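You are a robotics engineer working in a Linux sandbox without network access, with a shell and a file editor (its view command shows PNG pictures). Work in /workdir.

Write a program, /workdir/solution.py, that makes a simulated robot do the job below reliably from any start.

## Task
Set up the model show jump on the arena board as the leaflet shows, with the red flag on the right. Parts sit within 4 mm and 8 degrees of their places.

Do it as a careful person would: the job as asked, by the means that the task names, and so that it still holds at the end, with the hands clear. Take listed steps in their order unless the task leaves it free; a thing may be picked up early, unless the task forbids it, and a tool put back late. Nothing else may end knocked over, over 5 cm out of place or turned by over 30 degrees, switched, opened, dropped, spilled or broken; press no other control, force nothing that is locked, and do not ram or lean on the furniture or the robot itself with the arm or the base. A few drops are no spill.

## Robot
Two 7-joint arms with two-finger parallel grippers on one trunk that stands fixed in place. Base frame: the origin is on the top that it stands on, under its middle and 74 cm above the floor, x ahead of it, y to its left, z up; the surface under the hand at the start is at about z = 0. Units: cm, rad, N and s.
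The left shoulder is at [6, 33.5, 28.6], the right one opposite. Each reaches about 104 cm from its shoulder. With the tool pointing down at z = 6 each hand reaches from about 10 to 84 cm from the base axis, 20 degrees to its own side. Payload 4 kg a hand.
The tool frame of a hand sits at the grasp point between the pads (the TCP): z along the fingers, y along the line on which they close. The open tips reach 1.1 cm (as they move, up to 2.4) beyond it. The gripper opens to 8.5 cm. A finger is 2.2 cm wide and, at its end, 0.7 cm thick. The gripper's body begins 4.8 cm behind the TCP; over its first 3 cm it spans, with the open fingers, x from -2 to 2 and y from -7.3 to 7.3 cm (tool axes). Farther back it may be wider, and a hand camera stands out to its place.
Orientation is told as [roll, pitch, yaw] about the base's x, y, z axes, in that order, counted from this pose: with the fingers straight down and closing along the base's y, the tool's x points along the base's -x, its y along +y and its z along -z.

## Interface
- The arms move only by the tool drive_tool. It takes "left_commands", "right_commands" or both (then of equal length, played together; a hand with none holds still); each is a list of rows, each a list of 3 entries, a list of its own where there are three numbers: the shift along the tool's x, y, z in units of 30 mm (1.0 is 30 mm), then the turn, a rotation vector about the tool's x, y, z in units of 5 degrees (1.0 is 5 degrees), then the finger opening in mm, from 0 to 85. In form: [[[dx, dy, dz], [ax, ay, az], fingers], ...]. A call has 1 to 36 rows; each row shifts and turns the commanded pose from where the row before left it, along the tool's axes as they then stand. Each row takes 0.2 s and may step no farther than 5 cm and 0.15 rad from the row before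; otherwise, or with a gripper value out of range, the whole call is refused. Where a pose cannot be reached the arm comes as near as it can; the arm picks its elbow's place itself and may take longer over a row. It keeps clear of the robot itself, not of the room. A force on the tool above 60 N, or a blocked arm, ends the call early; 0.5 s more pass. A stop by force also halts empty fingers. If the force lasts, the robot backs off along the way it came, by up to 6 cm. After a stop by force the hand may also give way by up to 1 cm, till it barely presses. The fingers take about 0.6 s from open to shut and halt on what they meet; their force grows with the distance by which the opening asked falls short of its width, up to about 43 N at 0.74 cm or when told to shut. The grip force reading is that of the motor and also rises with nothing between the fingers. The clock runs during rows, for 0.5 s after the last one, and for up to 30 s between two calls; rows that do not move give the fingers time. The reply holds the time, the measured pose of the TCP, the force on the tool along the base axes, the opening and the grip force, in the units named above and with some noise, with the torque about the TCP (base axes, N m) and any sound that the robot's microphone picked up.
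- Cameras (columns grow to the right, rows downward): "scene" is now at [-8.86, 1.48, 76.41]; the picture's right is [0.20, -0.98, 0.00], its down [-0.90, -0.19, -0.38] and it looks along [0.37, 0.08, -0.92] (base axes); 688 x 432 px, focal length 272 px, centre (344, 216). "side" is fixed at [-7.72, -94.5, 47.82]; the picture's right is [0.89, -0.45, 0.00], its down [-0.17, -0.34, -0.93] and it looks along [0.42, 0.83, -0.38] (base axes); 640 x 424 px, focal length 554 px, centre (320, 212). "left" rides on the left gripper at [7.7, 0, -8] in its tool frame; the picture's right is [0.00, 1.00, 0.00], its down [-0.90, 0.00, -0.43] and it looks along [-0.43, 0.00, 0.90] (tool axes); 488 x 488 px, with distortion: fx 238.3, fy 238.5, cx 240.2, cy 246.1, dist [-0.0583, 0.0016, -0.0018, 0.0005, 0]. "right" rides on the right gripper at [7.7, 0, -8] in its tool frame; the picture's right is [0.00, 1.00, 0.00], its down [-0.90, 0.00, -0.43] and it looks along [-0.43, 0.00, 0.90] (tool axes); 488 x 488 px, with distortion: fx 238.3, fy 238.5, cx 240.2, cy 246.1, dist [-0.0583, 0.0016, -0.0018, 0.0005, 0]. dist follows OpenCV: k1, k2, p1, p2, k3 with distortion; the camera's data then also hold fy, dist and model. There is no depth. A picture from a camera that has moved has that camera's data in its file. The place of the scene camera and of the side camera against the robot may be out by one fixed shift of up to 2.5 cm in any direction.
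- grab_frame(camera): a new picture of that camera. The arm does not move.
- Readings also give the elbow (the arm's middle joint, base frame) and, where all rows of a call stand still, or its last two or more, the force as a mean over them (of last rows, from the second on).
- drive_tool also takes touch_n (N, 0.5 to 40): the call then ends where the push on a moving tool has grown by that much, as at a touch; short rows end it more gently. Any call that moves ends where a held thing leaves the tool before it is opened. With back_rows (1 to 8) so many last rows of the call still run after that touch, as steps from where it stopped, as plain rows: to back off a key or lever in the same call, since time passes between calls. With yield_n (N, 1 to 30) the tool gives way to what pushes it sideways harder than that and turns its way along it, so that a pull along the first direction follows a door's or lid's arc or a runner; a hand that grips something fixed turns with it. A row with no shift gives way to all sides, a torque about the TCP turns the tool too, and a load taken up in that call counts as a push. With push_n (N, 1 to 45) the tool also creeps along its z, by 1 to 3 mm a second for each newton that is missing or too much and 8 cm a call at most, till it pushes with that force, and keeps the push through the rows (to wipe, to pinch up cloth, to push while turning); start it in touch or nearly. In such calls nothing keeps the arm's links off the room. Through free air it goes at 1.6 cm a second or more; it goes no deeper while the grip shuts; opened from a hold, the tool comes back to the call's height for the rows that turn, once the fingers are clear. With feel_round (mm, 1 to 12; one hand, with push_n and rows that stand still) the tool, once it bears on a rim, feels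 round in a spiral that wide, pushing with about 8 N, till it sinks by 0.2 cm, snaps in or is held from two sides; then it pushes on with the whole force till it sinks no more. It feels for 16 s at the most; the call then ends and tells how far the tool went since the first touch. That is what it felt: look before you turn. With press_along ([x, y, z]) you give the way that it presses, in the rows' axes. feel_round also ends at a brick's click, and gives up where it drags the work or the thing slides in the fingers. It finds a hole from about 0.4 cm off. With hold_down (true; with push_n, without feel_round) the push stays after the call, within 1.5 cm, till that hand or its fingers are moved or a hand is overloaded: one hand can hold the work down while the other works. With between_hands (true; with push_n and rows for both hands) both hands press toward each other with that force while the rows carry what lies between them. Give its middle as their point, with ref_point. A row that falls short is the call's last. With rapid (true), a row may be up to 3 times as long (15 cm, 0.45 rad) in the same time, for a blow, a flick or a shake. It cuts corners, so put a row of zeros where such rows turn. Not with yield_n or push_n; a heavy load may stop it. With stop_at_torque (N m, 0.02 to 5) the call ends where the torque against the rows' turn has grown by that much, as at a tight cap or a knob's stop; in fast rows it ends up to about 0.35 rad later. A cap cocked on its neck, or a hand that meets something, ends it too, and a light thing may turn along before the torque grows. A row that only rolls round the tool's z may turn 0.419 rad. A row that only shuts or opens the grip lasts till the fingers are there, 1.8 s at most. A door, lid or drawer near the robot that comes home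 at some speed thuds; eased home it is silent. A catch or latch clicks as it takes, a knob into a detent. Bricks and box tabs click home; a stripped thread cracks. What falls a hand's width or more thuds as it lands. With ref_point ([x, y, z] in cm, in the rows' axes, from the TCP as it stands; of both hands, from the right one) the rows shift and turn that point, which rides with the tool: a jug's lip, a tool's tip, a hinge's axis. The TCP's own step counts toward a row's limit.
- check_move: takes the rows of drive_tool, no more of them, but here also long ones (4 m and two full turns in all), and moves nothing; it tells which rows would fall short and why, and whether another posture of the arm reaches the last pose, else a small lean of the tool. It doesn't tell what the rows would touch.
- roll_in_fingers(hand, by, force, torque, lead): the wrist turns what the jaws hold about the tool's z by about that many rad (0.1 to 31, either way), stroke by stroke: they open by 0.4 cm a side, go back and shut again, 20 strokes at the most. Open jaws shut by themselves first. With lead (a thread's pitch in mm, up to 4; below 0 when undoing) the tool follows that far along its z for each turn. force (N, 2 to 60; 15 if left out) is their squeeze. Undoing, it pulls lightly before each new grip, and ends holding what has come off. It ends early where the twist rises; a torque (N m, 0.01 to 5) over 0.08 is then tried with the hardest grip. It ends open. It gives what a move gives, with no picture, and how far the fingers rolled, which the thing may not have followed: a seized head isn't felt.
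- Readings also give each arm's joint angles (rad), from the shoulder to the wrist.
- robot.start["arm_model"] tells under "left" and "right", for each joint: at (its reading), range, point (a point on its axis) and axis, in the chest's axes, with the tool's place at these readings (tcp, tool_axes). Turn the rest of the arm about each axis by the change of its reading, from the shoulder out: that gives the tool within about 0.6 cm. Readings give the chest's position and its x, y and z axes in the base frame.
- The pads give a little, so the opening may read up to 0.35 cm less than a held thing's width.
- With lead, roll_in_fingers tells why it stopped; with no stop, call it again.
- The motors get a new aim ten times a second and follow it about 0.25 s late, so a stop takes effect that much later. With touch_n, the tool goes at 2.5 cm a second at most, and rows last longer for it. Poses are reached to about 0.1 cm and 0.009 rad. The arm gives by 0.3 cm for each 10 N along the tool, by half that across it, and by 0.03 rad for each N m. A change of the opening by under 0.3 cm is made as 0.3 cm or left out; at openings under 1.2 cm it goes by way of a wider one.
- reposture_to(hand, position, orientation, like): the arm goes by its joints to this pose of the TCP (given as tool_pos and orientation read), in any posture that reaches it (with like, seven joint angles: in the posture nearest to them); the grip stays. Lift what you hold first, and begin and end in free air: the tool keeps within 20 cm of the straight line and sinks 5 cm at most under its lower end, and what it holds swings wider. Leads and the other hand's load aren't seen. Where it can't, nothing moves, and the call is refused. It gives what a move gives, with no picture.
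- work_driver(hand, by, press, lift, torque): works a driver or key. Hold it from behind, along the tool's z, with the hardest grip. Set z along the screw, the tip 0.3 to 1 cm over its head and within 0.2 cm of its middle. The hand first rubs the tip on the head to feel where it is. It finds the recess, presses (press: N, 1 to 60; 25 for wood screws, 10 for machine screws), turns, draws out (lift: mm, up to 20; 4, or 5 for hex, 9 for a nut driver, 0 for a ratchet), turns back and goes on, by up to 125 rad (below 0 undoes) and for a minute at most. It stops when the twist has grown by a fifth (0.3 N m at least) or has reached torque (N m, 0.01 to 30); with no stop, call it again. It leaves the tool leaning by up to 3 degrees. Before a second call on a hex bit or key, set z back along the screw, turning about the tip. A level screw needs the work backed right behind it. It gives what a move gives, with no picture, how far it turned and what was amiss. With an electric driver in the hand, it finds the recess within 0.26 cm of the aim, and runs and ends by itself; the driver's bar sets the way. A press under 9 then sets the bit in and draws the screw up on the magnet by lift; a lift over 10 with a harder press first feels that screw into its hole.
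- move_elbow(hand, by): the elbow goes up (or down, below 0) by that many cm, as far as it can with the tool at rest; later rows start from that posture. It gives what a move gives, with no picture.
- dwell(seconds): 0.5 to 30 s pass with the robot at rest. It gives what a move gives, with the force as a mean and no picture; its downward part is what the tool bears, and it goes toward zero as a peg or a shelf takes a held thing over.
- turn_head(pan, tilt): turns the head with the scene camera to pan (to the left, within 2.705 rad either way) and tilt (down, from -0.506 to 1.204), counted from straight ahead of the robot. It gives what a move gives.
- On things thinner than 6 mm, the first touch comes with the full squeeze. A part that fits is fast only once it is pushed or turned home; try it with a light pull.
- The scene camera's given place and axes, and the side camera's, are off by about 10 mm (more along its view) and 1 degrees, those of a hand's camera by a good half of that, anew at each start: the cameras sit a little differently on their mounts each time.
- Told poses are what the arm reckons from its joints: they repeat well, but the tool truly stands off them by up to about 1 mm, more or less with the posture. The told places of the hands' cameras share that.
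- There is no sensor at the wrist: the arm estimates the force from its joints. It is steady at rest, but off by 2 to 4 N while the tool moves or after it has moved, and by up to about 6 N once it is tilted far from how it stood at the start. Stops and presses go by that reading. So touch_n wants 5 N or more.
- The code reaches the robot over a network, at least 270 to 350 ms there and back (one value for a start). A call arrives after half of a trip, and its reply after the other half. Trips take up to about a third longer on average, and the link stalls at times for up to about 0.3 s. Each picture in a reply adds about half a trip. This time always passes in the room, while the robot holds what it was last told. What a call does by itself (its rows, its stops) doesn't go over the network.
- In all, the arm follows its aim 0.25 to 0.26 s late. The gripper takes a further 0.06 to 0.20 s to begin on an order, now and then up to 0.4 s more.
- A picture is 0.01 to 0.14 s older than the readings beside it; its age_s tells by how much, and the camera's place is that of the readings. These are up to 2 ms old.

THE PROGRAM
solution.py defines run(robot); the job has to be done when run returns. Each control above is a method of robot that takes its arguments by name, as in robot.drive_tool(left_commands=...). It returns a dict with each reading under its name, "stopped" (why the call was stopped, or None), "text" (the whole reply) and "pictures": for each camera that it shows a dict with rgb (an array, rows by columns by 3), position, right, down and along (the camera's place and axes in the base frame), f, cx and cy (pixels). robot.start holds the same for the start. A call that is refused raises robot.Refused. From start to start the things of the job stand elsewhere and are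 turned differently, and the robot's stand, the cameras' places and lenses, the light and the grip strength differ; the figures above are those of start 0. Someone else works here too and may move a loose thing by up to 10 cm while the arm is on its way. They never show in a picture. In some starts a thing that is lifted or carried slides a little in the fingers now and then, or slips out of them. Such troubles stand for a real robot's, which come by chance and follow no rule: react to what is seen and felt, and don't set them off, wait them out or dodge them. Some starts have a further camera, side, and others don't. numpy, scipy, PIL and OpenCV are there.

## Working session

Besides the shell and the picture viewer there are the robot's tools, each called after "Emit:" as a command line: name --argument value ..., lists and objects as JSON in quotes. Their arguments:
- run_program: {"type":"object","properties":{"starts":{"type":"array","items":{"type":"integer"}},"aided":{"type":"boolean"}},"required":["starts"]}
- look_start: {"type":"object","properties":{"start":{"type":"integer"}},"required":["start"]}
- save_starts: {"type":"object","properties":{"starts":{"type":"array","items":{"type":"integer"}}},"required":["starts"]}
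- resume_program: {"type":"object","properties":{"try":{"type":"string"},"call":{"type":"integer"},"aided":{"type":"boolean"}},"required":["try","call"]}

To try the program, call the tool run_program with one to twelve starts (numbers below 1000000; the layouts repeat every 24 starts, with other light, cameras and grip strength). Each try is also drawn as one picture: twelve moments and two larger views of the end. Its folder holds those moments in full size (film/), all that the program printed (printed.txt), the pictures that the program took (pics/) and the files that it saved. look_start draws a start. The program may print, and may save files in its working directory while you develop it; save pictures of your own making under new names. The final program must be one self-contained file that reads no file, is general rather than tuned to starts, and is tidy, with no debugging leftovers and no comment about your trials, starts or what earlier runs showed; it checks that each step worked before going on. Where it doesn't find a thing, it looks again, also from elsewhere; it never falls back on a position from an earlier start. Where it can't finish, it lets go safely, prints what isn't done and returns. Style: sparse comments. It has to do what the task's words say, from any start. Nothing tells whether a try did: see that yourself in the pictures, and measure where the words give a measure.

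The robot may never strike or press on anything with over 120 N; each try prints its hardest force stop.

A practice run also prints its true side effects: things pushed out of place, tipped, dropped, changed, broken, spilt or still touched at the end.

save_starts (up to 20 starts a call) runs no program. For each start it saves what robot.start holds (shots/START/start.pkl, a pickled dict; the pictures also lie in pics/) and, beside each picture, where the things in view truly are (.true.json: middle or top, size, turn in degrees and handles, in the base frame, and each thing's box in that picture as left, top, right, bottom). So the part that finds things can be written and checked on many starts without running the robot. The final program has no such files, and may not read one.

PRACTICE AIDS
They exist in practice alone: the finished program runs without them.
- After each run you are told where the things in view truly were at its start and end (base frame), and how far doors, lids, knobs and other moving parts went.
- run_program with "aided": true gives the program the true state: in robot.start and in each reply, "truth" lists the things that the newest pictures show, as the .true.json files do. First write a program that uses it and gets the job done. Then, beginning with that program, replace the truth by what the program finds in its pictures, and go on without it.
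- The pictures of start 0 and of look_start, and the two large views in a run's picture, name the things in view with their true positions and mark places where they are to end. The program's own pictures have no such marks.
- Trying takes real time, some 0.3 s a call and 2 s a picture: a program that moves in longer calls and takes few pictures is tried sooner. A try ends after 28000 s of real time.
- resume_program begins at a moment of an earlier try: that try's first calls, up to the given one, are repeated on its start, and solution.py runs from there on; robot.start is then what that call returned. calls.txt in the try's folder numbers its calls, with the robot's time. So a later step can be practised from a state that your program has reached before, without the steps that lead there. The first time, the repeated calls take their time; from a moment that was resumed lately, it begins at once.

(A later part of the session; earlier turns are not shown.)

View /workdir/v/a.png

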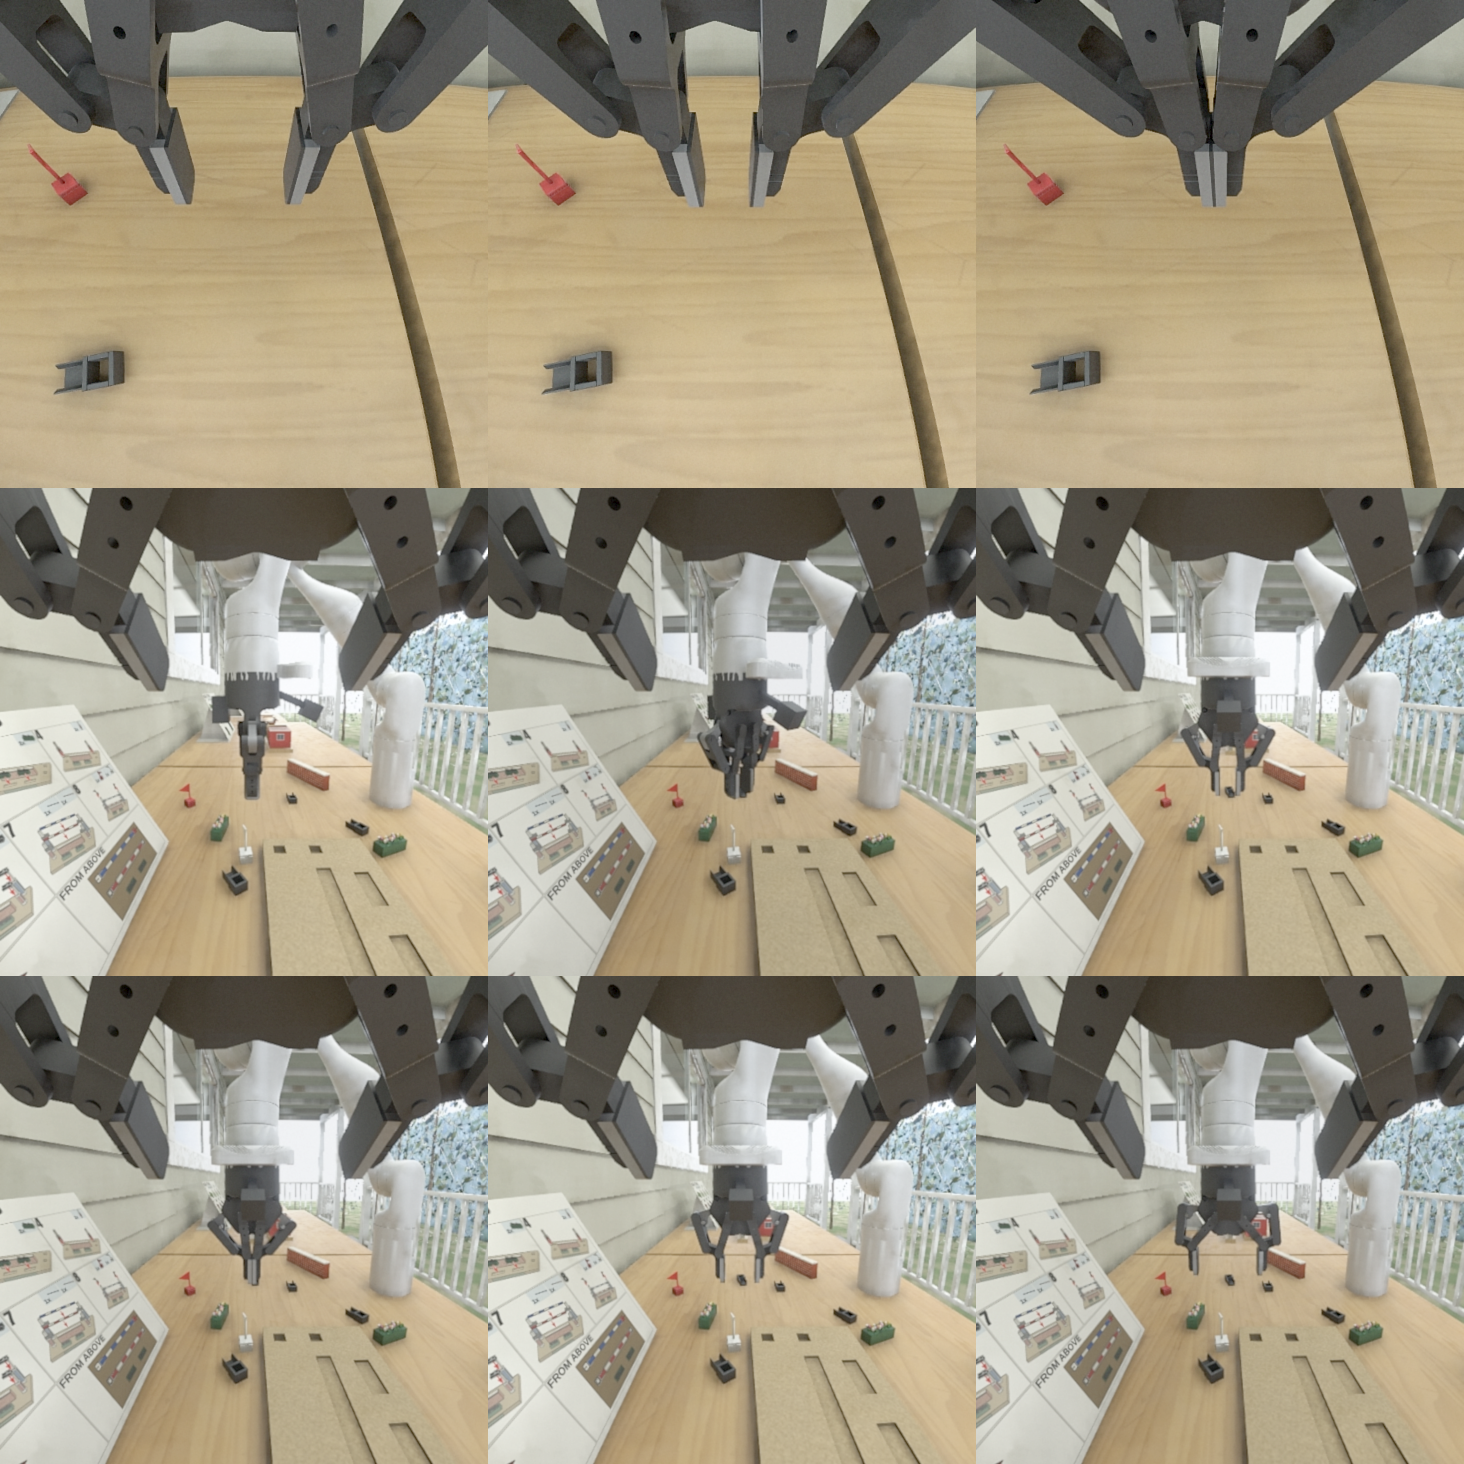

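View /workdir/v/b.png

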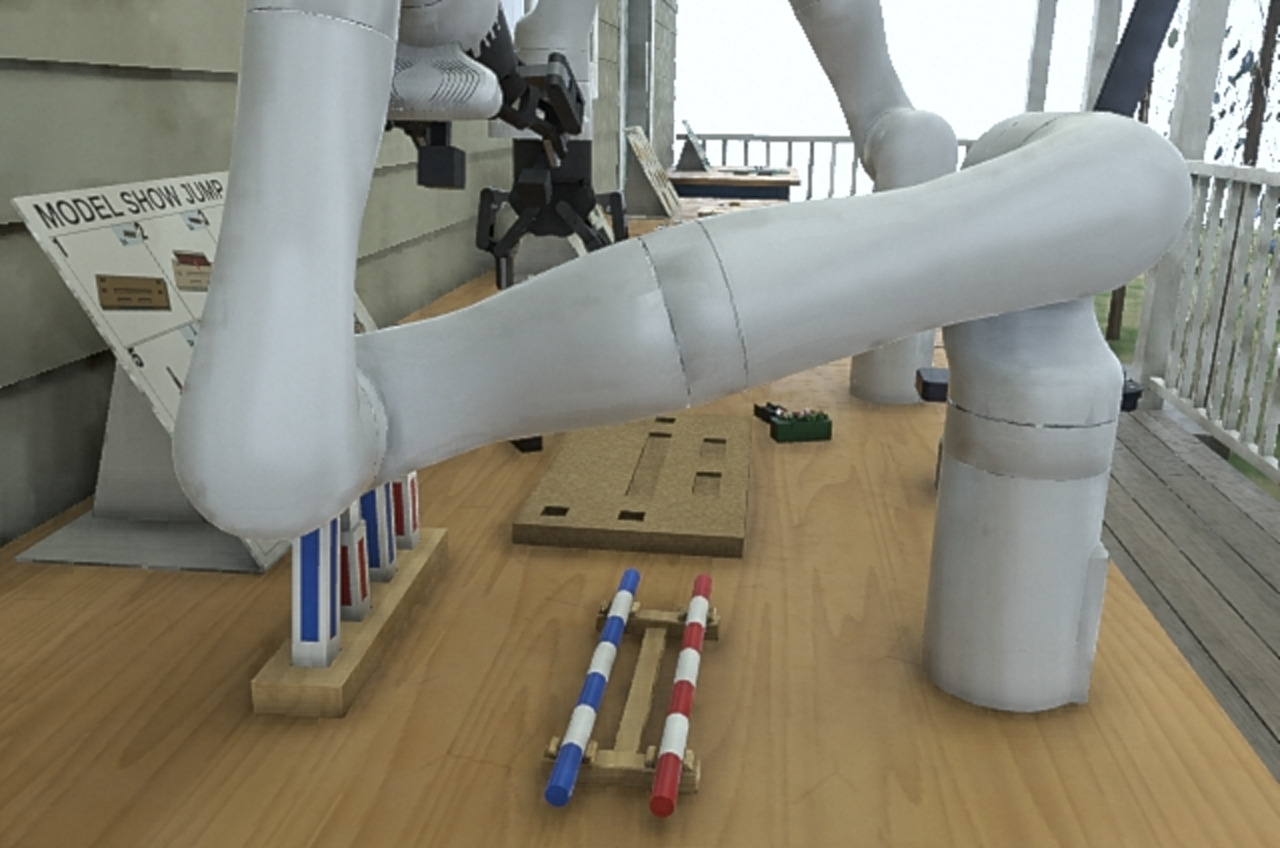

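```bash
cd /workdir
python3 -c "
exec(open('src/explore_base.py').read())
L=pickle.load(open('runs/005_start16/log.pkl','rb'))
D={n:list(r['pictures'].values())[0] for n,r in L if r['pictures']}
g=lambda im:(255*(im/255.)**0.6).astype(np.uint8)
def proj(pic,P):
    R=np.array([pic['right'],pic['down'],pic['along']]);K=np.array([[pic['f'],0,pic['cx']],[0,pic.get('fy',pic['f']),pic['cy']],[0,0,1]])
    q=(P-pic['position'])@R.T
    return cv2.projectPoints(q.reshape(-1,1,3),np.zeros(3),np.zeros(3),K,np.array(pic.get('dist',np.zeros(5)),float))[0].reshape(-1,2)
out=[]
for n in ('side0','side-90','sideg85'):
    xs=np.arange(12,-12,-1/22);zs=np.arange(36,-4,-1/22)
    X,Z=np.meshgrid(xs,zs)
    P=np.c_[42+X.ravel(),np.full(X.size,-8.),16+Z.ravel()]
    uv=proj(D[n],P).reshape(X.shape+(2,)).astype(np.float32)
    im=g(cv2.remap(D[n]['rgb'][...,::-1],uv[...,0],uv[...,1],cv2.INTER_CUBIC)).copy()
    for x in range(-10,12,2):
        c=int((12-x)*22); im[::3,c]=(0,0,255); cv2.putText(im,str(x),(c,12),0,.4,(255,0,0))
    for z in range(-2,36,2):
        c=int((36-z)*22); im[c,::3]=(0,0,255); cv2.putText(im,str(z),(0,c),0,.4,(255,0,0))
    out.append(im)
cv2.imwrite('v/a.png',np.hstack(out))
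ims=[]
for s in range(24):
    d=pickle.load(open(f'shots/{s}/start.pkl','rb'));p=d['pictures']['side']
    print(s,p['position'],np.round(proj(p,np.array([[-5,0,5.],[-10,0,40]]))).tolist())
"
```

```text
0 [ -7.72 -94.5   47.82] [[87.0, 255.0], [12.0, 46.0]]
1 [-26.25 166.74  81.44] [[446.0, 209.0], [475.0, 99.0]]
2 [65.62 97.87 43.37] [[420.0, 150.0], [452.0, -2.0]]
3 [24.4  99.49 56.29] [[476.0, 174.0], [535.0, 20.0]]
4 [ 17.11 112.08  38.61] [[530.0, 184.0], [585.0, 9.0]]
5 [ 23.17 -72.73  57.52] [[164.0, 252.0], [90.0, 57.0]]
6 [  45.24 -113.23   58.59] [[209.0, 209.0], [173.0, 51.0]]
7 [58.9  94.87 36.42] [[420.0, 191.0], [452.0, 11.0]]
8 [  2.83 -76.1   37.81] [[57.0, 273.0], [-43.0, -9.0]]
9 [34.05 85.77 37.67] [[527.0, 229.0], [588.0, 7.0]]
10 [ 28.18 -72.17  48.16] [[119.0, 243.0], [34.0, 27.0]]
11 [12.4  92.1  49.01] [[565.0, 203.0], [658.0, 10.0]]
12 [15.75 87.21 52.85] [[532.0, 204.0], [621.0, 18.0]]
13 [   4.79 -114.29   41.48] [[220.0, 178.0], [184.0, 23.0]]
14 [-15.21  96.38  47.27] [[570.0, 208.0], [657.0, 9.0]]
15 [-55.03 -20.9   41.75] [[281.0, 332.0], [246.0, -7.0]]
16 [22.3  93.41 33.42] [[537.0, 217.0], [597.0, 6.0]]
17 [-35.82 159.71  76.87] [[450.0, 211.0], [481.0, 96.0]]
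18 [ 21.6  142.43  44.88] [[495.0, 211.0], [530.0, 65.0]]
19 [-33.4  121.82  62.65] [[504.0, 218.0], [554.0, 63.0]]
20 [ -7.63 101.15  44.12] [[550.0, 197.0], [625.0, 6.0]]
21 [ 6.32 89.64 38.76] [[593.0, 243.0], [679.0, 7.0]]
22 [ -5.82 104.65  36.56] [[508.0, 198.0], [563.0, 9.0]]
23 [ 52.32 133.45  59.66] [[489.0, 186.0], [528.0, 44.0]]
```

View /workdir/v/a.png

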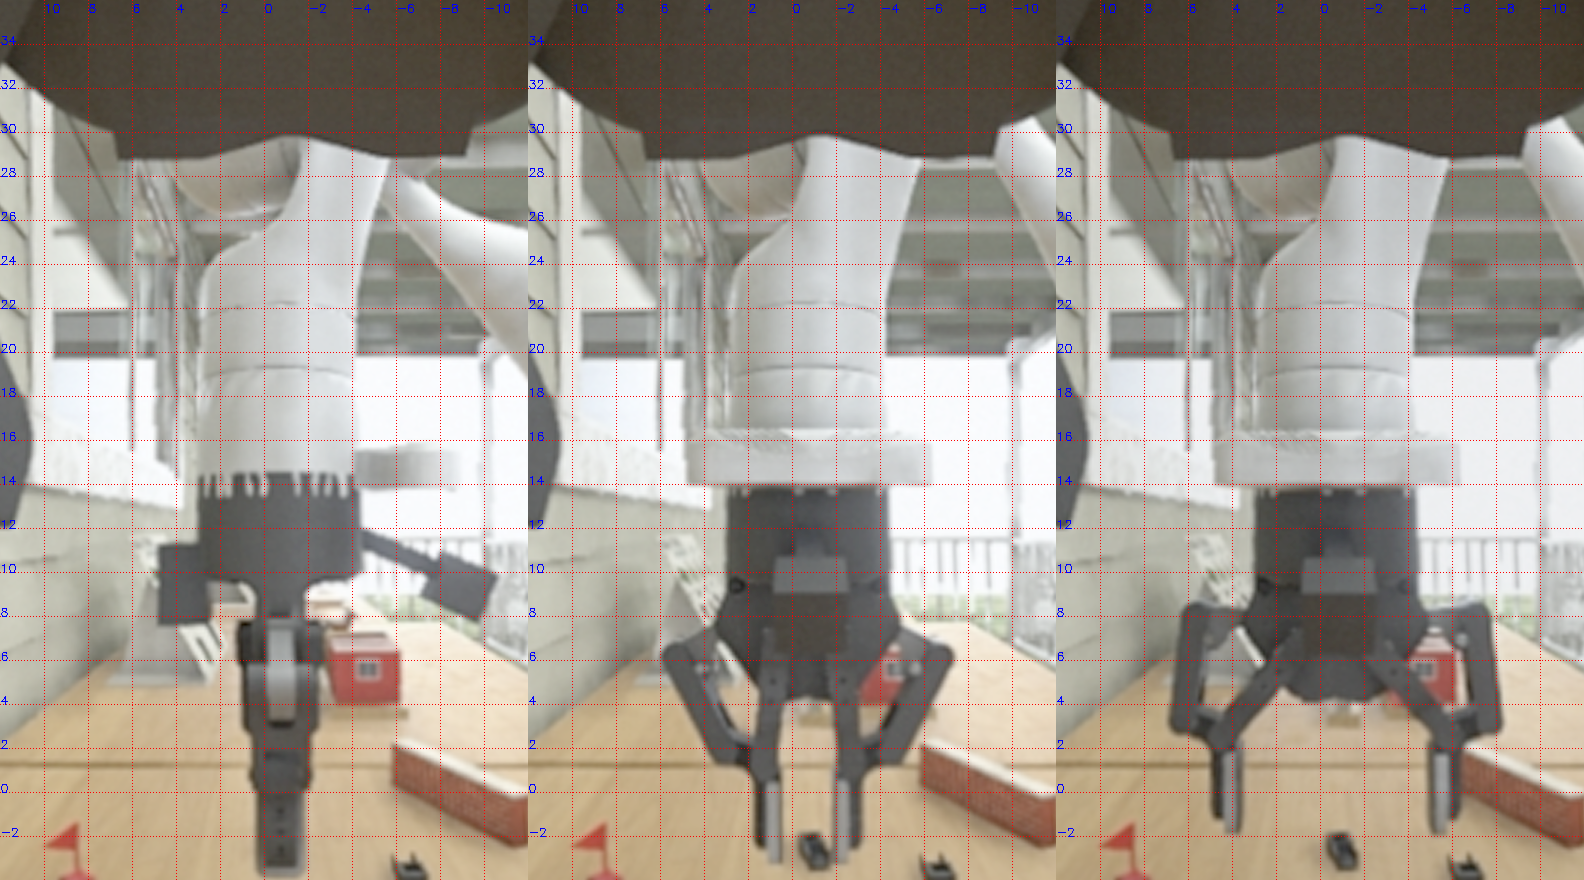

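```bash
cd /workdir; cat >> src/explore_base.py <<'E'

def proj(pic,P):
    R=np.array([pic['right'],pic['down'],pic['along']]);K=np.array([[pic['f'],0,pic['cx']],[0,pic.get('fy',pic['f']),pic['cy']],[0,0,1]])
    q=(np.array(P,float)-pic['position'])@R.T
    return cv2.projectPoints(q.reshape(-1,1,3),np.zeros(3),np.zeros(3),K,np.array(pic.get('dist',np.zeros(5)),float))[0].reshape(-1,2)
E
python3 -c "
exec(open('src/explore_base.py').read())
out=[]
for s in (5,17,18,1):
    d=pickle.load(open(f'shots/{s}/start.pkl','rb'));p=d['pictures']['side']
    k=9
    xs=np.arange(-30,15,1/k);zs=np.arange(85,-5,-1/k)
    X,Z=np.meshgrid(xs,zs)
    P=np.c_[X.ravel(),np.full(X.size,0.),Z.ravel()]
    uv=proj(p,P).reshape(X.shape+(2,)).astype(np.float32)
    im=cv2.remap(p['rgb'][...,::-1],uv[...,0],uv[...,1],cv2.INTER_CUBIC).copy()
    for x in range(-25,15,5):
        c=int((x+30)*k); im[::3,c]=(0,0,255); cv2.putText(im,str(x),(c,12),0,.4,(255,0,0))
    for z in range(0,85,5):
        c=int((85-z)*k); im[c,::3]=(0,0,255); cv2.putText(im,str(z),(0,c),0,.4,(255,0,0))
    out.append(im)
cv2.imwrite('v/a.png',np.hstack(out))
ims=[]
for s in (15,2,23,13):
    d=pickle.load(open(f'shots/{s}/start.pkl','rb'));ims.append(d['pictures']['side']['rgb'][...,::-1])
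cv2.imwrite('v/b.png',np.vstack([np.hstack(ims[:2]),np.hstack(ims[2:])]))
"
```

```text
(no output)
```

View /workdir/v/a.png

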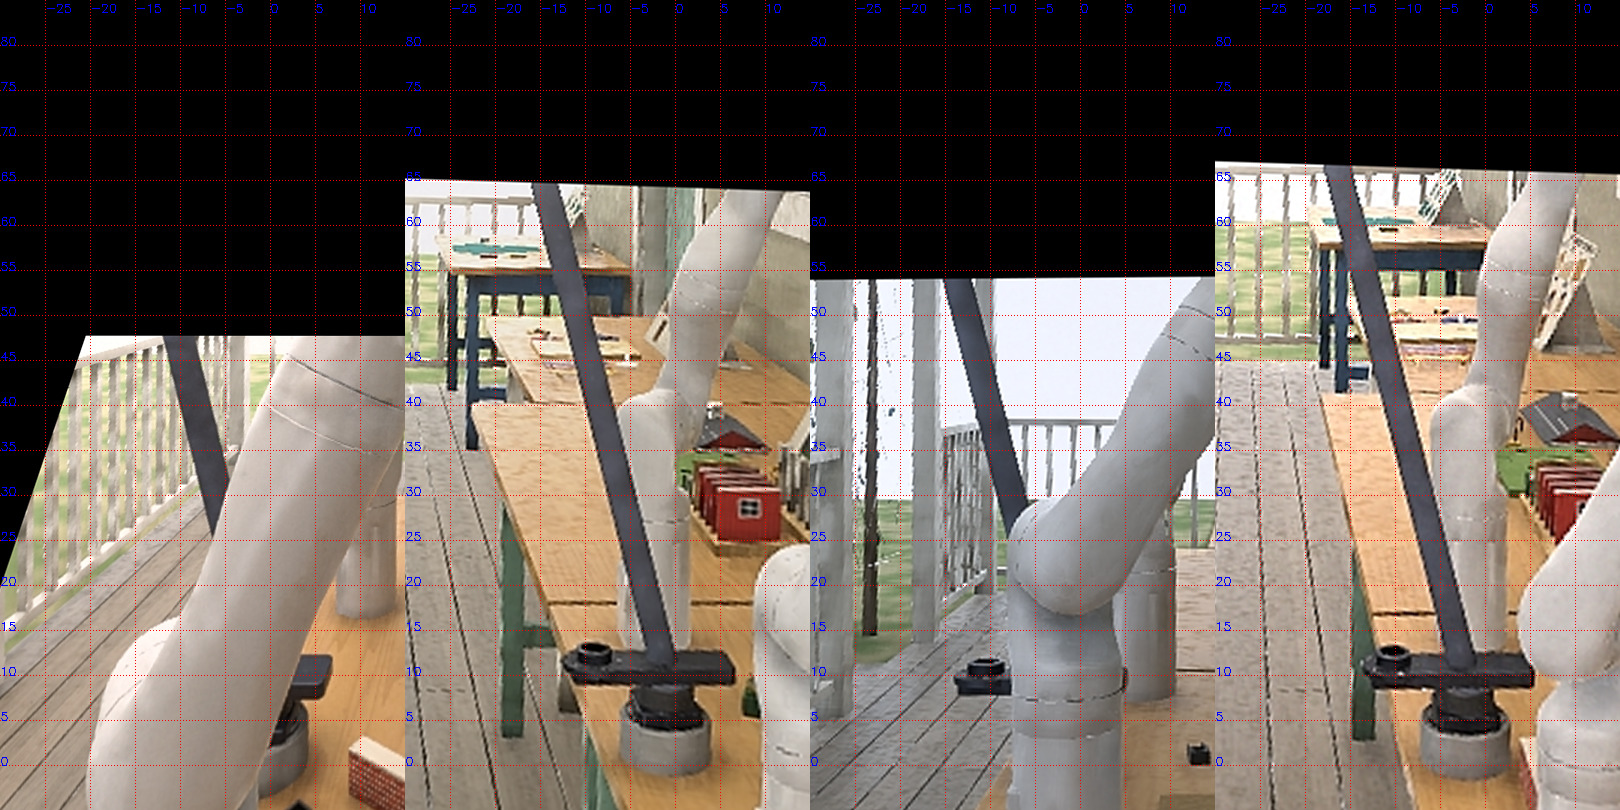

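View /workdir/v/b.png

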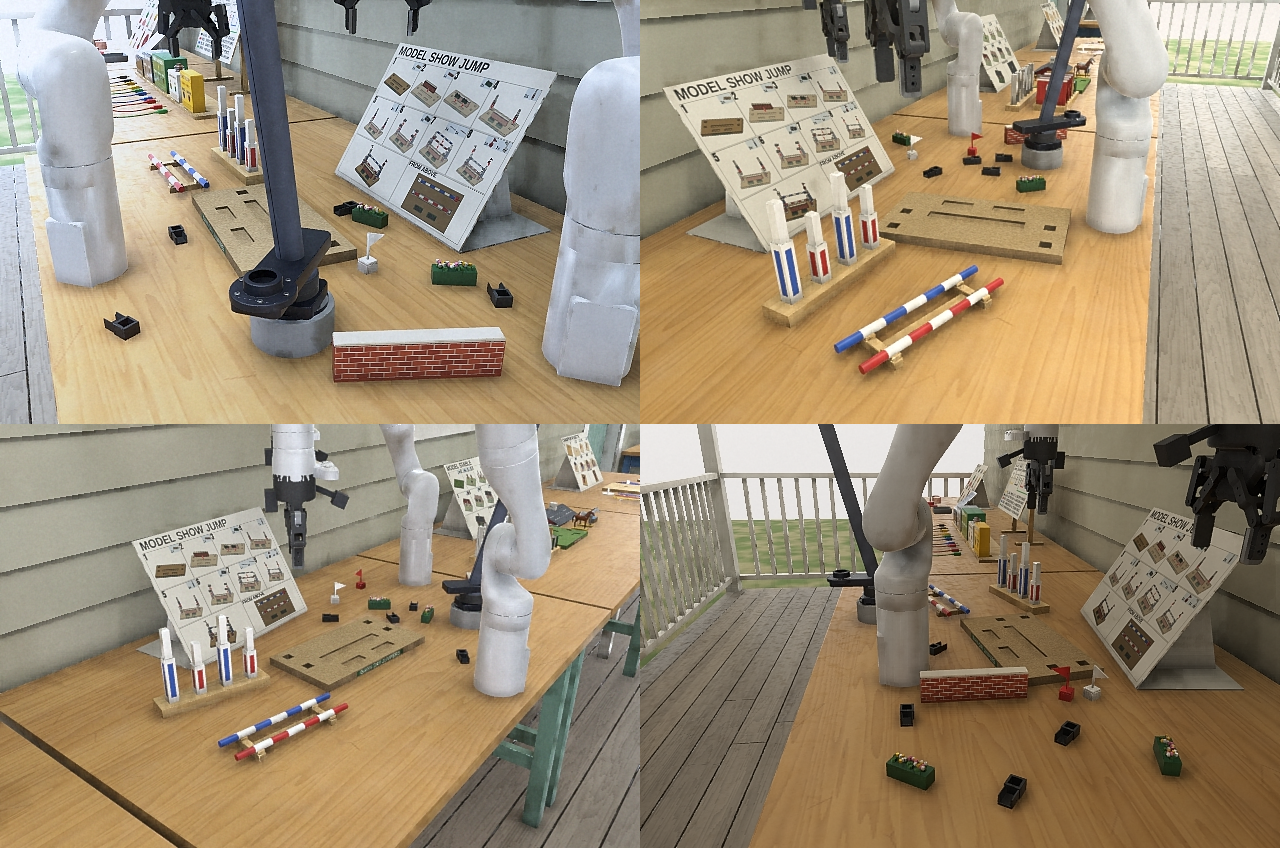

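```bash
cd /workdir
cat > src/10_geom.py <<'E'
"""Builds the model show jump on the arena board, in the leaflet's order. Units: cm, rad, N."""
import itertools
from types import SimpleNamespace

import cv2
import numpy as np
from scipy import ndimage
from scipy.spatial.transform import Rotation

X, Y, Z = np.eye(3)
DOWN = np.diag([-1.0, 1.0, -1.0])
HANDS = ('left', 'right')
rad = np.radians


class Trouble(Exception):
    """A step didn't work; the caller may look again and retry."""


# ---------------------------------------------------------------- geometry

def pose(p=(0, 0, 0), R=np.eye(3)):
    T = np.eye(4)
    T[:3, :3], T[:3, 3] = R, p
    return T


def spin(vector):
    return Rotation.from_rotvec(vector).as_matrix()


def flat(x, y, z=0.0, yaw=0.0):
    return pose((x, y, z), spin(Z * yaw))


def inv(T):
    return pose(-T[:3, :3].T @ T[:3, 3], T[:3, :3].T)


def shifted(T, by):
    return pose(T[:3, 3] + by, T[:3, :3])


def place(T, points):
    return np.asarray(points, float) @ T[:3, :3].T + T[:3, 3]


def rotvec(R):
    return Rotation.from_matrix(R).as_rotvec()


def angle(A, B):
    return np.linalg.norm(rotvec(A[:3, :3].T @ B[:3, :3]))


def apart(A, B):
    return np.linalg.norm(A[:3, 3] - B[:3, 3])


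def heading(T):
    return np.arctan2(T[1, 0], T[0, 0])


def unit(v):
    return v / np.maximum(np.linalg.norm(v, axis=-1, keepdims=True), 1e-12)


def between(A, B, t):
    turn = rotvec(A[:3, :3].T @ B[:3, :3])
    return pose(A[:3, 3] + t * (B[:3, 3] - A[:3, 3]), A[:3, :3] @ spin(turn * t))


CORNERS = np.array(list(itertools.product((-1.0, 1.0), repeat=3)))


class Solid:
    """A union of boxes, each with a centre, axes and half sizes."""

    def __init__(self, c, R, h):
        self.c, self.R, self.h = c, R, h

    def __add__(self, other):
        return join([self, other])

    def at(self, T):
        return Solid(place(T, self.c), T[:3, :3] @ self.R, self.h)

    def grown(self, by):
        return Solid(self.c, self.R, self.h + by)

    def corners(self):
        return self.c[:, None] + np.einsum('kij,knj->kni', self.R, CORNERS * self.h[:, None])

    def local(self, points):
        return np.einsum('nki,kij->nkj', points[:, None] - self.c, self.R)

    def holds(self, points):
        return (np.abs(self.local(points)) <= self.h).all(2).any(1)

    def hides(self, eye, points, slack=0.04):
        """Whether the sight line from the eye to each point passes through a box."""
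        start = self.local(eye[None])
        way = self.local(points) - start
        way[np.abs(way) < 1e-9] = 1e-9
        a, b = (-self.h - start) / way, (self.h - start) / way
        enter, leave = np.minimum(a, b).max(2), np.maximum(a, b).min(2)
        depth = np.minimum(leave, 1) - np.maximum(enter, 0)
        return (depth * np.linalg.norm(points - eye, axis=1)[:, None] > slack).any(1)

    def gap(self, other, far=6.0):
        """A lower bound on the distance to another solid; below 0 where they overlap."""
        d = other.c - self.c[:, None]
        reach = np.linalg.norm(self.h, axis=1)[:, None] + np.linalg.norm(other.h, axis=1)
        i, j = np.nonzero(np.linalg.norm(d, axis=2) < reach + far)
        if not len(i):
            return far
        A, B = self.R[i].transpose(0, 2, 1), other.R[j].transpose(0, 2, 1)
        axes = np.concatenate([A, B, np.cross(A[:, :, None], B[:, None]).reshape(-1, 9, 3)], 1)
        axes = unit(axes)
        gaps = (np.abs(axes @ d[i, j][..., None]) - np.abs(axes @ self.R[i]) @ self.h[i][..., None]
                - np.abs(axes @ other.R[j]) @ other.h[j][..., None])[..., 0]
        gaps[np.linalg.norm(axes, axis=2) < 0.5] = -np.inf
        return min(far, gaps.max(1).min())


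def join(solids):
    return Solid(*(np.concatenate([getattr(s, key) for s in solids]) for key in 'cRh'))


def box(x, y, z):
    """A box from its spans; a single number is a width about 0."""
    spans = np.array([(-s / 2, s / 2) if np.isscalar(s) else sorted(s) for s in (x, y, z)], float)
    return Solid(spans.mean(1)[None], np.eye(3)[None], np.ptp(spans, axis=1)[None] / 2)


def beam(a, b, width, depth=None, side=X):
    a, b = np.asarray(a, float), np.asarray(b, float)
    z = unit(b - a)
    y = np.cross(z, side)
    y = unit(y if np.linalg.norm(y) > 1e-3 else np.cross(z, Y))
    return box(width, depth or width, np.linalg.norm(b - a)).at(
        pose((a + b) / 2, np.column_stack([np.cross(y, z), y, z])))


def drum(radius, z, x=0.0, y=0.0):
    return join([box(2 * radius, 0.83 * radius, z).at(flat(x, y, 0, k * np.pi / 4)) for k in range(4)])
E
cat > src/20_arm.py <<'E'


# ---------------------------------------------------------------- the robot's shape and reach

def tip_reach(opening):
    """How far the finger tips stand beyond the TCP at an opening."""
    return np.sqrt(5.715 ** 2 - (opening / 2 - 0.59) ** 2) - 3.30


def finger_solid(opening):
    tip, inner, boxes = tip_reach(opening), opening / 2, []
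    for s in (1, -1):
        boxes += [box(2.2, (s * inner, s * (inner + 0.7)), (tip - 3.75, tip)),
                  box(2.0, (s * (inner + 0.6), s * (inner + 1.35)), (tip - 4.2, tip - 0.4)),
                  box(2.9, (s * (inner + 0.05), s * (inner + 3.0)), (tip - 5.6, tip - 3.9)),
                  beam((0, s * (inner + 2.5), tip - 4.5),
                       (0, s * (5.5 + 0.13 * opening), -6.8 - 0.2 * opening), 3.2, 1.6),
                  beam((0, s * (inner + 0.7), tip - 5.2), (0, s * 1.3, -8.6), 3.9, 1.3)]
    return join(boxes)


HAND_BODY = join([box(4.0, 5.0, (-6.5, -4.8)), box(4.2, 11.0, (-9.6, -6.3)), drum(3.8, (-22.0, -8.8)),
                  box((-5.7, -3.0), 3.4, (-11.9, -8.1)), box((3.5, 6.8), 1.8, (-12.7, -10.0)),
                  box((6.3, 10.0), 3.0, (-11.7, -7.9)), box((3.0, 8.3), 9.6, (-16.8, -14.3))])
TRUNK = join([drum(5.1, (0, 5.5)), drum(3.8, (5.5, 9.5)), box((-7, 7.6), 5.2, (9.0, 11.7)),
              drum(3.8, (9.0, 13.0), x=-8.0), beam((0, 0, 11), (-16.2, 0, 78), 3.4, 4.4)])


def hand_solid(opening):
    return finger_solid(opening) + HAND_BODY


def turns(axis, angles):
    return Rotation.from_rotvec(np.outer(angles, axis)).as_matrix()


class Kinematics:
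    """One arm's joints, from the model that the robot gives."""

    def __init__(self, model, chest):
        self.at, self.range = np.array(model['at']), np.array(model['range'])
        self.points = place(chest, model['point'])
        self.axes = unit(np.array(model['axis']) @ chest[:3, :3].T)
        axes = Rotation.from_matrix(np.array(model['tool_axes']).T).as_matrix()
        self.tool = chest @ pose(model['tcp'], axes)
        tool, points, axes = (a[0] for a in self.chain(np.zeros((1, 7))))
        self.signs = np.sign(axes[np.arange(7), [2, 1, 2, 1, 2, 1, 2]])
        self.shoulder = np.append(points[0, :2], points[1, 2])
        self.lengths = np.diff(np.append(points[[1, 3, 5], 2], tool[2, 3]))
        self.upright = tool[:3, :3]
        self.base = drum(4.9, (0, 34.0), *self.shoulder[:2])

    def chain(self, q):
        """Tool poses, joint points and joint axes for rows of joint angles."""
        R, p = np.tile(np.eye(3), (len(q), 1, 1)), np.zeros((len(q), 3))
        points, axes = [], []
        for i in range(7):
            points.append(R @ self.points[i] + p)
            axes.append(R @ self.axes[i])
            R = R @ turns(self.axes[i], q[:, i] - self.at[i])
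            p = points[i] - R @ self.points[i]
        T = np.tile(np.eye(4), (len(q), 1, 1))
        T[:, :3, :3], T[:, :3, 3] = R @ self.tool[:3, :3], R @ self.tool[:3, 3] + p
        return T, np.stack(points, 1), np.stack(axes, 1)

    def solve(self, T, swing):
        """Elbow-up joint angles for tool poses, the third joint at swing; and the room to the limits."""
        T = np.reshape(T, (-1, 4, 4))
        swing = np.broadcast_to(swing, len(T)) * self.signs[2]
        upper, fore, hand = self.lengths
        w = T[:, :3, 3] - hand * T[:, :3, 2] - self.shoulder
        bend = np.arccos(np.clip(((w * w).sum(1) - upper ** 2 - fore ** 2) / (2 * upper * fore), -0.95, 0.999))
        vx, vy = fore * np.sin(bend) * np.cos(swing), fore * np.sin(bend) * np.sin(swing)
        out = np.sqrt(np.maximum(w[:, 0] ** 2 + w[:, 1] ** 2 - vy ** 2, 1.0))
        pitch = np.arctan2(out, w[:, 2]) - np.arctan2(vx, upper + fore * np.cos(bend))
        yaw = np.arctan2(w[:, 1], w[:, 0]) - np.arctan2(vy, out)
        R = turns(Z, yaw) @ turns(Y, pitch) @ turns(Z, swing) @ turns(Y, bend)
        W = R.transpose(0, 2, 1) @ T[:, :3, :3] @ self.upright.T
        q = self.signs * np.column_stack([yaw, pitch, swing, bend, np.arctan2(W[:, 1, 2], W[:, 0, 2]),
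                                          np.arccos(np.clip(W[:, 2, 2], -1, 1)),
                                          np.arctan2(W[:, 2, 1], -W[:, 2, 0])])
        free = [0, 1, 3, 4, 5, 6]
        for _ in range(6):
            now, points, axes = self.chain(q)
            miss = np.hstack([T[:, :3, 3] - now[:, :3, 3],
                              30 * rotvec(T[:, :3, :3] @ now[:, :3, :3].transpose(0, 2, 1))])
            J = np.concatenate([np.cross(axes, now[:, None, :3, 3] - points), 30 * axes], 2)[:, free]
            step = np.linalg.solve(J @ J.transpose(0, 2, 1) + 0.1 * np.eye(6), J @ miss[..., None])
            q[:, free] += np.clip(step[..., 0], -0.3, 0.3)
        q = (q + np.pi) % (2 * np.pi) - np.pi
        room = np.minimum(q - self.range[:, 0], self.range[:, 1] - q)
        room[:, 3] = np.minimum(2.5 * (self.range[3, 1] - q[:, 3]), q[:, 3] - 0.25)
        return q, np.where(np.linalg.norm(miss, axis=1) < 0.1, room.min(1), -1.0)

    def links(self, q):
        """Boxes round the upper arm, the forearm and the wrist."""
        tool, points, axes = (a[0] for a in self.chain(q[None]))
        ends = [points[1], points[3], points[5], tool[:3, 3] - 21 * tool[:3, 2]]
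        boxes = []
        for a, b, side, r in zip(ends, ends[1:], axes[[1, 3, 5]], (4.8, 4.6, 3.9)):
            along = unit(b - a)
            boxes.append(beam(a - r * along, b + (r if r > 4 else 0) * along, 2 * r + 1.5, 2 * r, side))
        return join(boxes)
E
cat > t_kin.py <<'E'
import pickle,time
exec(open('src/10_geom.py').read()); exec(open('src/20_arm.py').read())
for s in range(0,24,3):
    d=pickle.load(open(f'shots/{s}/start.pkl','rb'))
    chest=pose(d['chest position'],np.array(d['chest axes']).T)
    for h in HANDS:
        k=Kinematics(d['arm_model'][h],chest)
        q=np.array(d[h+'_joint angles'])
        T=pose(d[h+'_tool_pos'],Rotation.from_euler('xyz',d[h+'_orientation']).as_matrix()@DOWN)
        q2,room=k.solve(T,q[2])
        print(s,h,np.round(q2[0]-q,3),np.round(room,2),k.signs,k.lengths.round(2),k.shoulder.round(2))
t=time.time(); q,r=k.solve(np.array([pose((x,-33,2),DOWN) for x in range(20,90,2)]*10),0.); print(time.time()-t, r[:35].round(2))
print(k.upright.round(2))
E
python3 t_kin.py
```

```text
0 left [-0.    -0.001  0.     0.001 -0.001 -0.001  0.001] [0.6] [-1.  1.  1.  1.  1.  1.  1.] [42.07 31.44 30.95] [ 6.02 33.   28.58]
0 right [ 0.     0.     0.    -0.    -0.001 -0.001 -0.   ] [0.56] [ 1.  1. -1.  1. -1.  1. -1.] [42.07 31.44 30.95] [  6.   -33.    28.58]
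3 left [-0.001 -0.001  0.     0.001 -0.    -0.002 -0.001] [0.46] [-1.  1.  1.  1.  1.  1.  1.] [42.08 31.44 30.95] [ 6.01 32.99 28.6 ]
3 right [ 0.     0.     0.     0.     0.    -0.002  0.001] [0.59] [ 1.  1. -1.  1. -1.  1. -1.] [42.08 31.44 30.95] [  5.99 -33.01  28.6 ]
6 left [-0.001 -0.     0.     0.001 -0.001  0.001 -0.   ] [0.63] [-1.  1.  1.  1.  1.  1.  1.] [42.08 31.44 30.95] [ 6.01 32.99 28.58]
6 right [ 0.     0.    -0.    -0.     0.    -0.001 -0.001] [0.68] [ 1.  1. -1.  1. -1.  1. -1.] [42.08 31.43 30.95] [  6.01 -33.01  28.58]
9 left [ 0.    -0.001 -0.    -0.    -0.     0.001 -0.   ] [0.44] [-1.  1.  1.  1.  1.  1.  1.] [42.08 31.43 30.95] [ 6.01 33.   28.58]
9 right [-0.     0.001 -0.     0.    -0.001  0.     0.   ] [0.39] [ 1.  1. -1.  1. -1.  1. -1.] [42.08 31.44 30.95] [  6.01 -33.    28.58]
12 left [ 0.001  0.     0.    -0.     0.    -0.    -0.   ] [0.56] [-1.  1.  1.  1.  1.  1.  1.] [42.08 31.44 30.95] [ 6.01 33.   28.57]
12 right [ 0.001 -0.002  0.     0.001 -0.001 -0.002  0.001] [0.62] [ 1.  1. -1.  1. -1.  1. -1.] [42.08 31.43 30.95] [  5.99 -33.    28.57]
15 left [-0.     0.    -0.     0.001 -0.001  0.001  0.002] [0.49] [-1.  1.  1.  1.  1.  1.  1.] [42.08 31.44 30.95] [ 5.99 33.   28.59]
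15 right [-0.    -0.001  0.    -0.001 -0.001 -0.     0.001] [0.64] [ 1.  1. -1.  1. -1.  1. -1.] [42.08 31.43 30.95] [  6.01 -33.    28.59]
18 left [-0.001  0.     0.    -0.002  0.001  0.001 -0.001] [0.56] [-1.  1.  1.  1.  1.  1.  1.] [42.08 31.43 30.95] [ 6.01 33.   28.58]
18 right [-0.     0.001 -0.    -0.001  0.     0.003  0.   ] [0.59] [ 1.  1. -1.  1. -1.  1. -1.] [42.07 31.44 30.95] [  5.99 -33.    28.58]
21 left [ 0.001  0.    -0.     0.     0.    -0.002 -0.001] [0.46] [-1.  1.  1.  1.  1.  1.  1.] [42.07 31.44 30.95] [ 6.01 33.01 28.59]
21 right [-0.001  0.     0.     0.     0.    -0.002 -0.002] [0.58] [ 1.  1. -1.  1. -1.  1. -1.] [42.07 31.44 30.95] [  5.99 -32.99  28.59]
0.01092529296875 [-0.83 -0.65 -0.48 -0.31 -0.15 -0.08 -0.08 -0.08 -0.08 -0.08 -0.08 -0.08
 -0.08 -0.08 -0.08 -0.08 -0.08 -0.08 -0.08 -0.08 -0.08 -0.08 -0.08 -0.08
 -0.09 -0.09 -0.09 -0.09 -0.09 -0.09 -1.   -1.   -1.   -1.   -1.  ]
[[-1. -0.  0.]
 [ 0. -1.  0.]
 [ 0.  0.  1.]]
```

```bash
cd /workdir; cat > src/explore2.py <<'E'

import pickle
class Bot:
    def __init__(s, robot):
        s.r, s.last, s.log = robot, robot.start, []
        d = robot.start
        chest = pose(d['chest position'], np.array(d['chest axes']).T)
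        s.k = {h: Kinematics(d['arm_model'][h], chest) for h in HANDS}
        s.cmd = {h: s.pose(h) for h in HANDS}
        s.grip = {h: 85.0 for h in HANDS}
    def pose(s, h):
        return pose(s.last[h + '_tool_pos'], Rotation.from_euler('xyz', s.last[h + '_orientation']).as_matrix() @ DOWN)
    def q(s, h): return np.array(s.last[h + '_joint angles'])
    def report(s, h, tag, t0, q=None):
        T, C = s.pose(h), s.cmd[h]
        print(tag, h, C[:3, 3].round(1), 'dt %.1f' % (s.last['clock'] - t0), 'err', (T[:3, 3] - C[:3, 3]).round(2), np.degrees(rotvec(T[:3, :3] @ C[:3, :3].T)).round(2), s.q(h).round(2), '' if q is None else 'dq %.3f' % np.abs(q - s.q(h)).max(), s.last['stopped'] or '')
    def line(s, h, T, step=3.0, grip=None, **kw):
        A = s.cmd[h]; t0 = s.last['clock']
        if grip is not None: s.grip[h] = grip
        n = int(max(1, np.ceil(apart(A, T) / step), np.ceil(angle(A, T) / 0.12)))
        P = [between(A, T, i / n) for i in range(n + 1)]
        rows = [[((inv(a) @ b)[:3, 3] / 3).tolist(), (np.degrees(rotvec((inv(a) @ b)[:3, :3])) / 5).tolist(), s.grip[h]] for a, b in zip(P, P[1:])]
        s.last = s.r.drive_tool(**{h + '_commands': rows}, **kw)
        s.cmd[h] = T
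        s.report(h, 'line', t0)
    def repost(s, h, T, T2=None):
        best = None
        for sw in (0, 0.4, -0.4, 0.8, -0.8):
            q, room = s.k[h].solve([T, T if T2 is None else T2], sw)
            if room.min() > 0.3: best = q[0]; break
        if best is None: print('no posture', T[:3, 3]); return False
        t0 = s.last['clock']
        try:
            s.last = s.r.reposture_to(hand=h, position=T[:3, 3].tolist(), orientation=Rotation.from_matrix(T[:3, :3] @ DOWN).as_euler('xyz').tolist(), like=best.tolist())
        except s.r.Refused as e:
            print('refused', e); return False
        s.cmd[h] = T
        s.report(h, 'repost', t0, best)
        return True
    def snap(s, cam, name):
        r = s.r.grab_frame(camera=cam)
        s.log.append(dict(name=name, cam=cam, pic=r['pictures'][cam], state={k: v for k, v in s.last.items() if k not in ('pictures', 'truth')}, truth=r.get('truth')))
    def view(s, h, name, target, dist, az, tilt, up=0.15, safe=26):
        R = spin(Z * rad(az)) @ spin(-Y * rad(tilt - 25.6)) @ DOWN
        along, down = R @ [-0.433, 0, 0.901], R @ [-0.901, 0, -0.433]
        T = pose(np.array(target) - dist * (along - up * down) - R @ [7.7, 0, -8], R)
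        U = shifted(T, Z * max(0, safe - T[2, 3]))
        if s.cmd[h][2, 3] < safe: s.line(h, shifted(s.cmd[h], Z * (safe - s.cmd[h][2, 3])), step=4)
        if s.repost(h, U, T):
            if apart(U, T) > 0.01: s.line(h, T)
            s.snap(h, name)
    def save(s): pickle.dump(s.log, open('log.pkl', 'wb'))
E
cat src/10_geom.py src/20_arm.py src/explore2.py > solution.py; cat >> solution.py <<'E'

def run(robot):
    b = Bot(robot)
    b.repost('left', flat(30, 55, 34, rad(90)) @ pose(R=DOWN))
    print(b.last['text'][:200])
    h = 'right'
    B = np.array([31, 2, 1.8])
    for az, d, t in ((0, 28, 25.6), (90, 26, 25.6), (180, 26, 15), (270, 26, 25.6), (135, 22, 5), (180, 22, 40)):
        b.view(h, 'board', B, d, az, t)
    for g in (60, 35, 22, 0, 85):
        b.line(h, b.cmd[h], grip=g); b.snap(h, 'finger')
    for t, az, tilt in (((34, -11.6, 1.8), 180, 5), ((34, -11.6, 1.8), 90, 30), ((34, -11.6, 1.8), 270, 30), ((28, -4, 1.8), 180, 35), ((28, -4, 1.8), 90, 20)):
        b.view(h, 'socket', t, 15, az, tilt, safe=18)
    for az, tilt in ((13, 30), (103, 35), (193, 5), (283, 35), (240, 50)):
        b.view(h, 'cup', (41.3, -37.2, 0.8), 14.5, az, tilt, safe=16)
    for az, tilt in ((-44, 45), (136, 45), (46, 20), (170, 10)):
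        b.view(h, 'flag', (58.2, -29.8, 3), 16.5, az, tilt, safe=20)
    for az, tilt in ((-9, 45), (81, 35)):
        b.view(h, 'planter', (48.4, -18.9, 1.6), 16, az, tilt, safe=20)
    for az, tilt in ((207, 55), (200, 35)):
        b.view(h, 'wall', (24.5, -47.5, 2.5), 20, az, tilt, safe=20)
    b.line(h, shifted(b.cmd[h], 14 * Z))
    b.repost('right', flat(30, -55, 34, rad(-90)) @ pose(R=DOWN))
    h = 'left'
    for az, d, t in ((0, 28, 25.6), (90, 26, 25.6), (180, 26, 15), (270, 26, 25.6), (135, 22, 5), (180, 22, 40)):
        b.view(h, 'board', B, d, az, t, safe=30)
    for g in (60, 35, 22, 0, 85):
        b.line(h, b.cmd[h], grip=g); b.snap(h, 'finger')
    for t, d, az, tilt in (((46.6, 32.4, 9), 22, 0, 55), ((46.6, 32.4, 9), 22, 180, 55), ((46.6, 32.4, 9), 25, 90, 35), ((46.9, 24, 7), 17, 60, 55), ((46.2, 40.8, 10), 18, 230, 55), ((46.6, 32.4, 9), 24, 180, 10)):
        b.view(h, 'rack', t, d, az, tilt, safe=30)
    for d, az, tilt in ((22, 90, 30), (22, 270, 30), (22, 45, 20)):
        b.view(h, 'pole', (29, 41, 1.8), d, az, tilt, safe=30)
    b.line(h, shifted(b.cmd[h], 14 * Z))
    b.view(h, 'leaflet', (64, 4, 10), 45, 0, 45, safe=30)
    b.save()
E
```

```text
(no output)
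```

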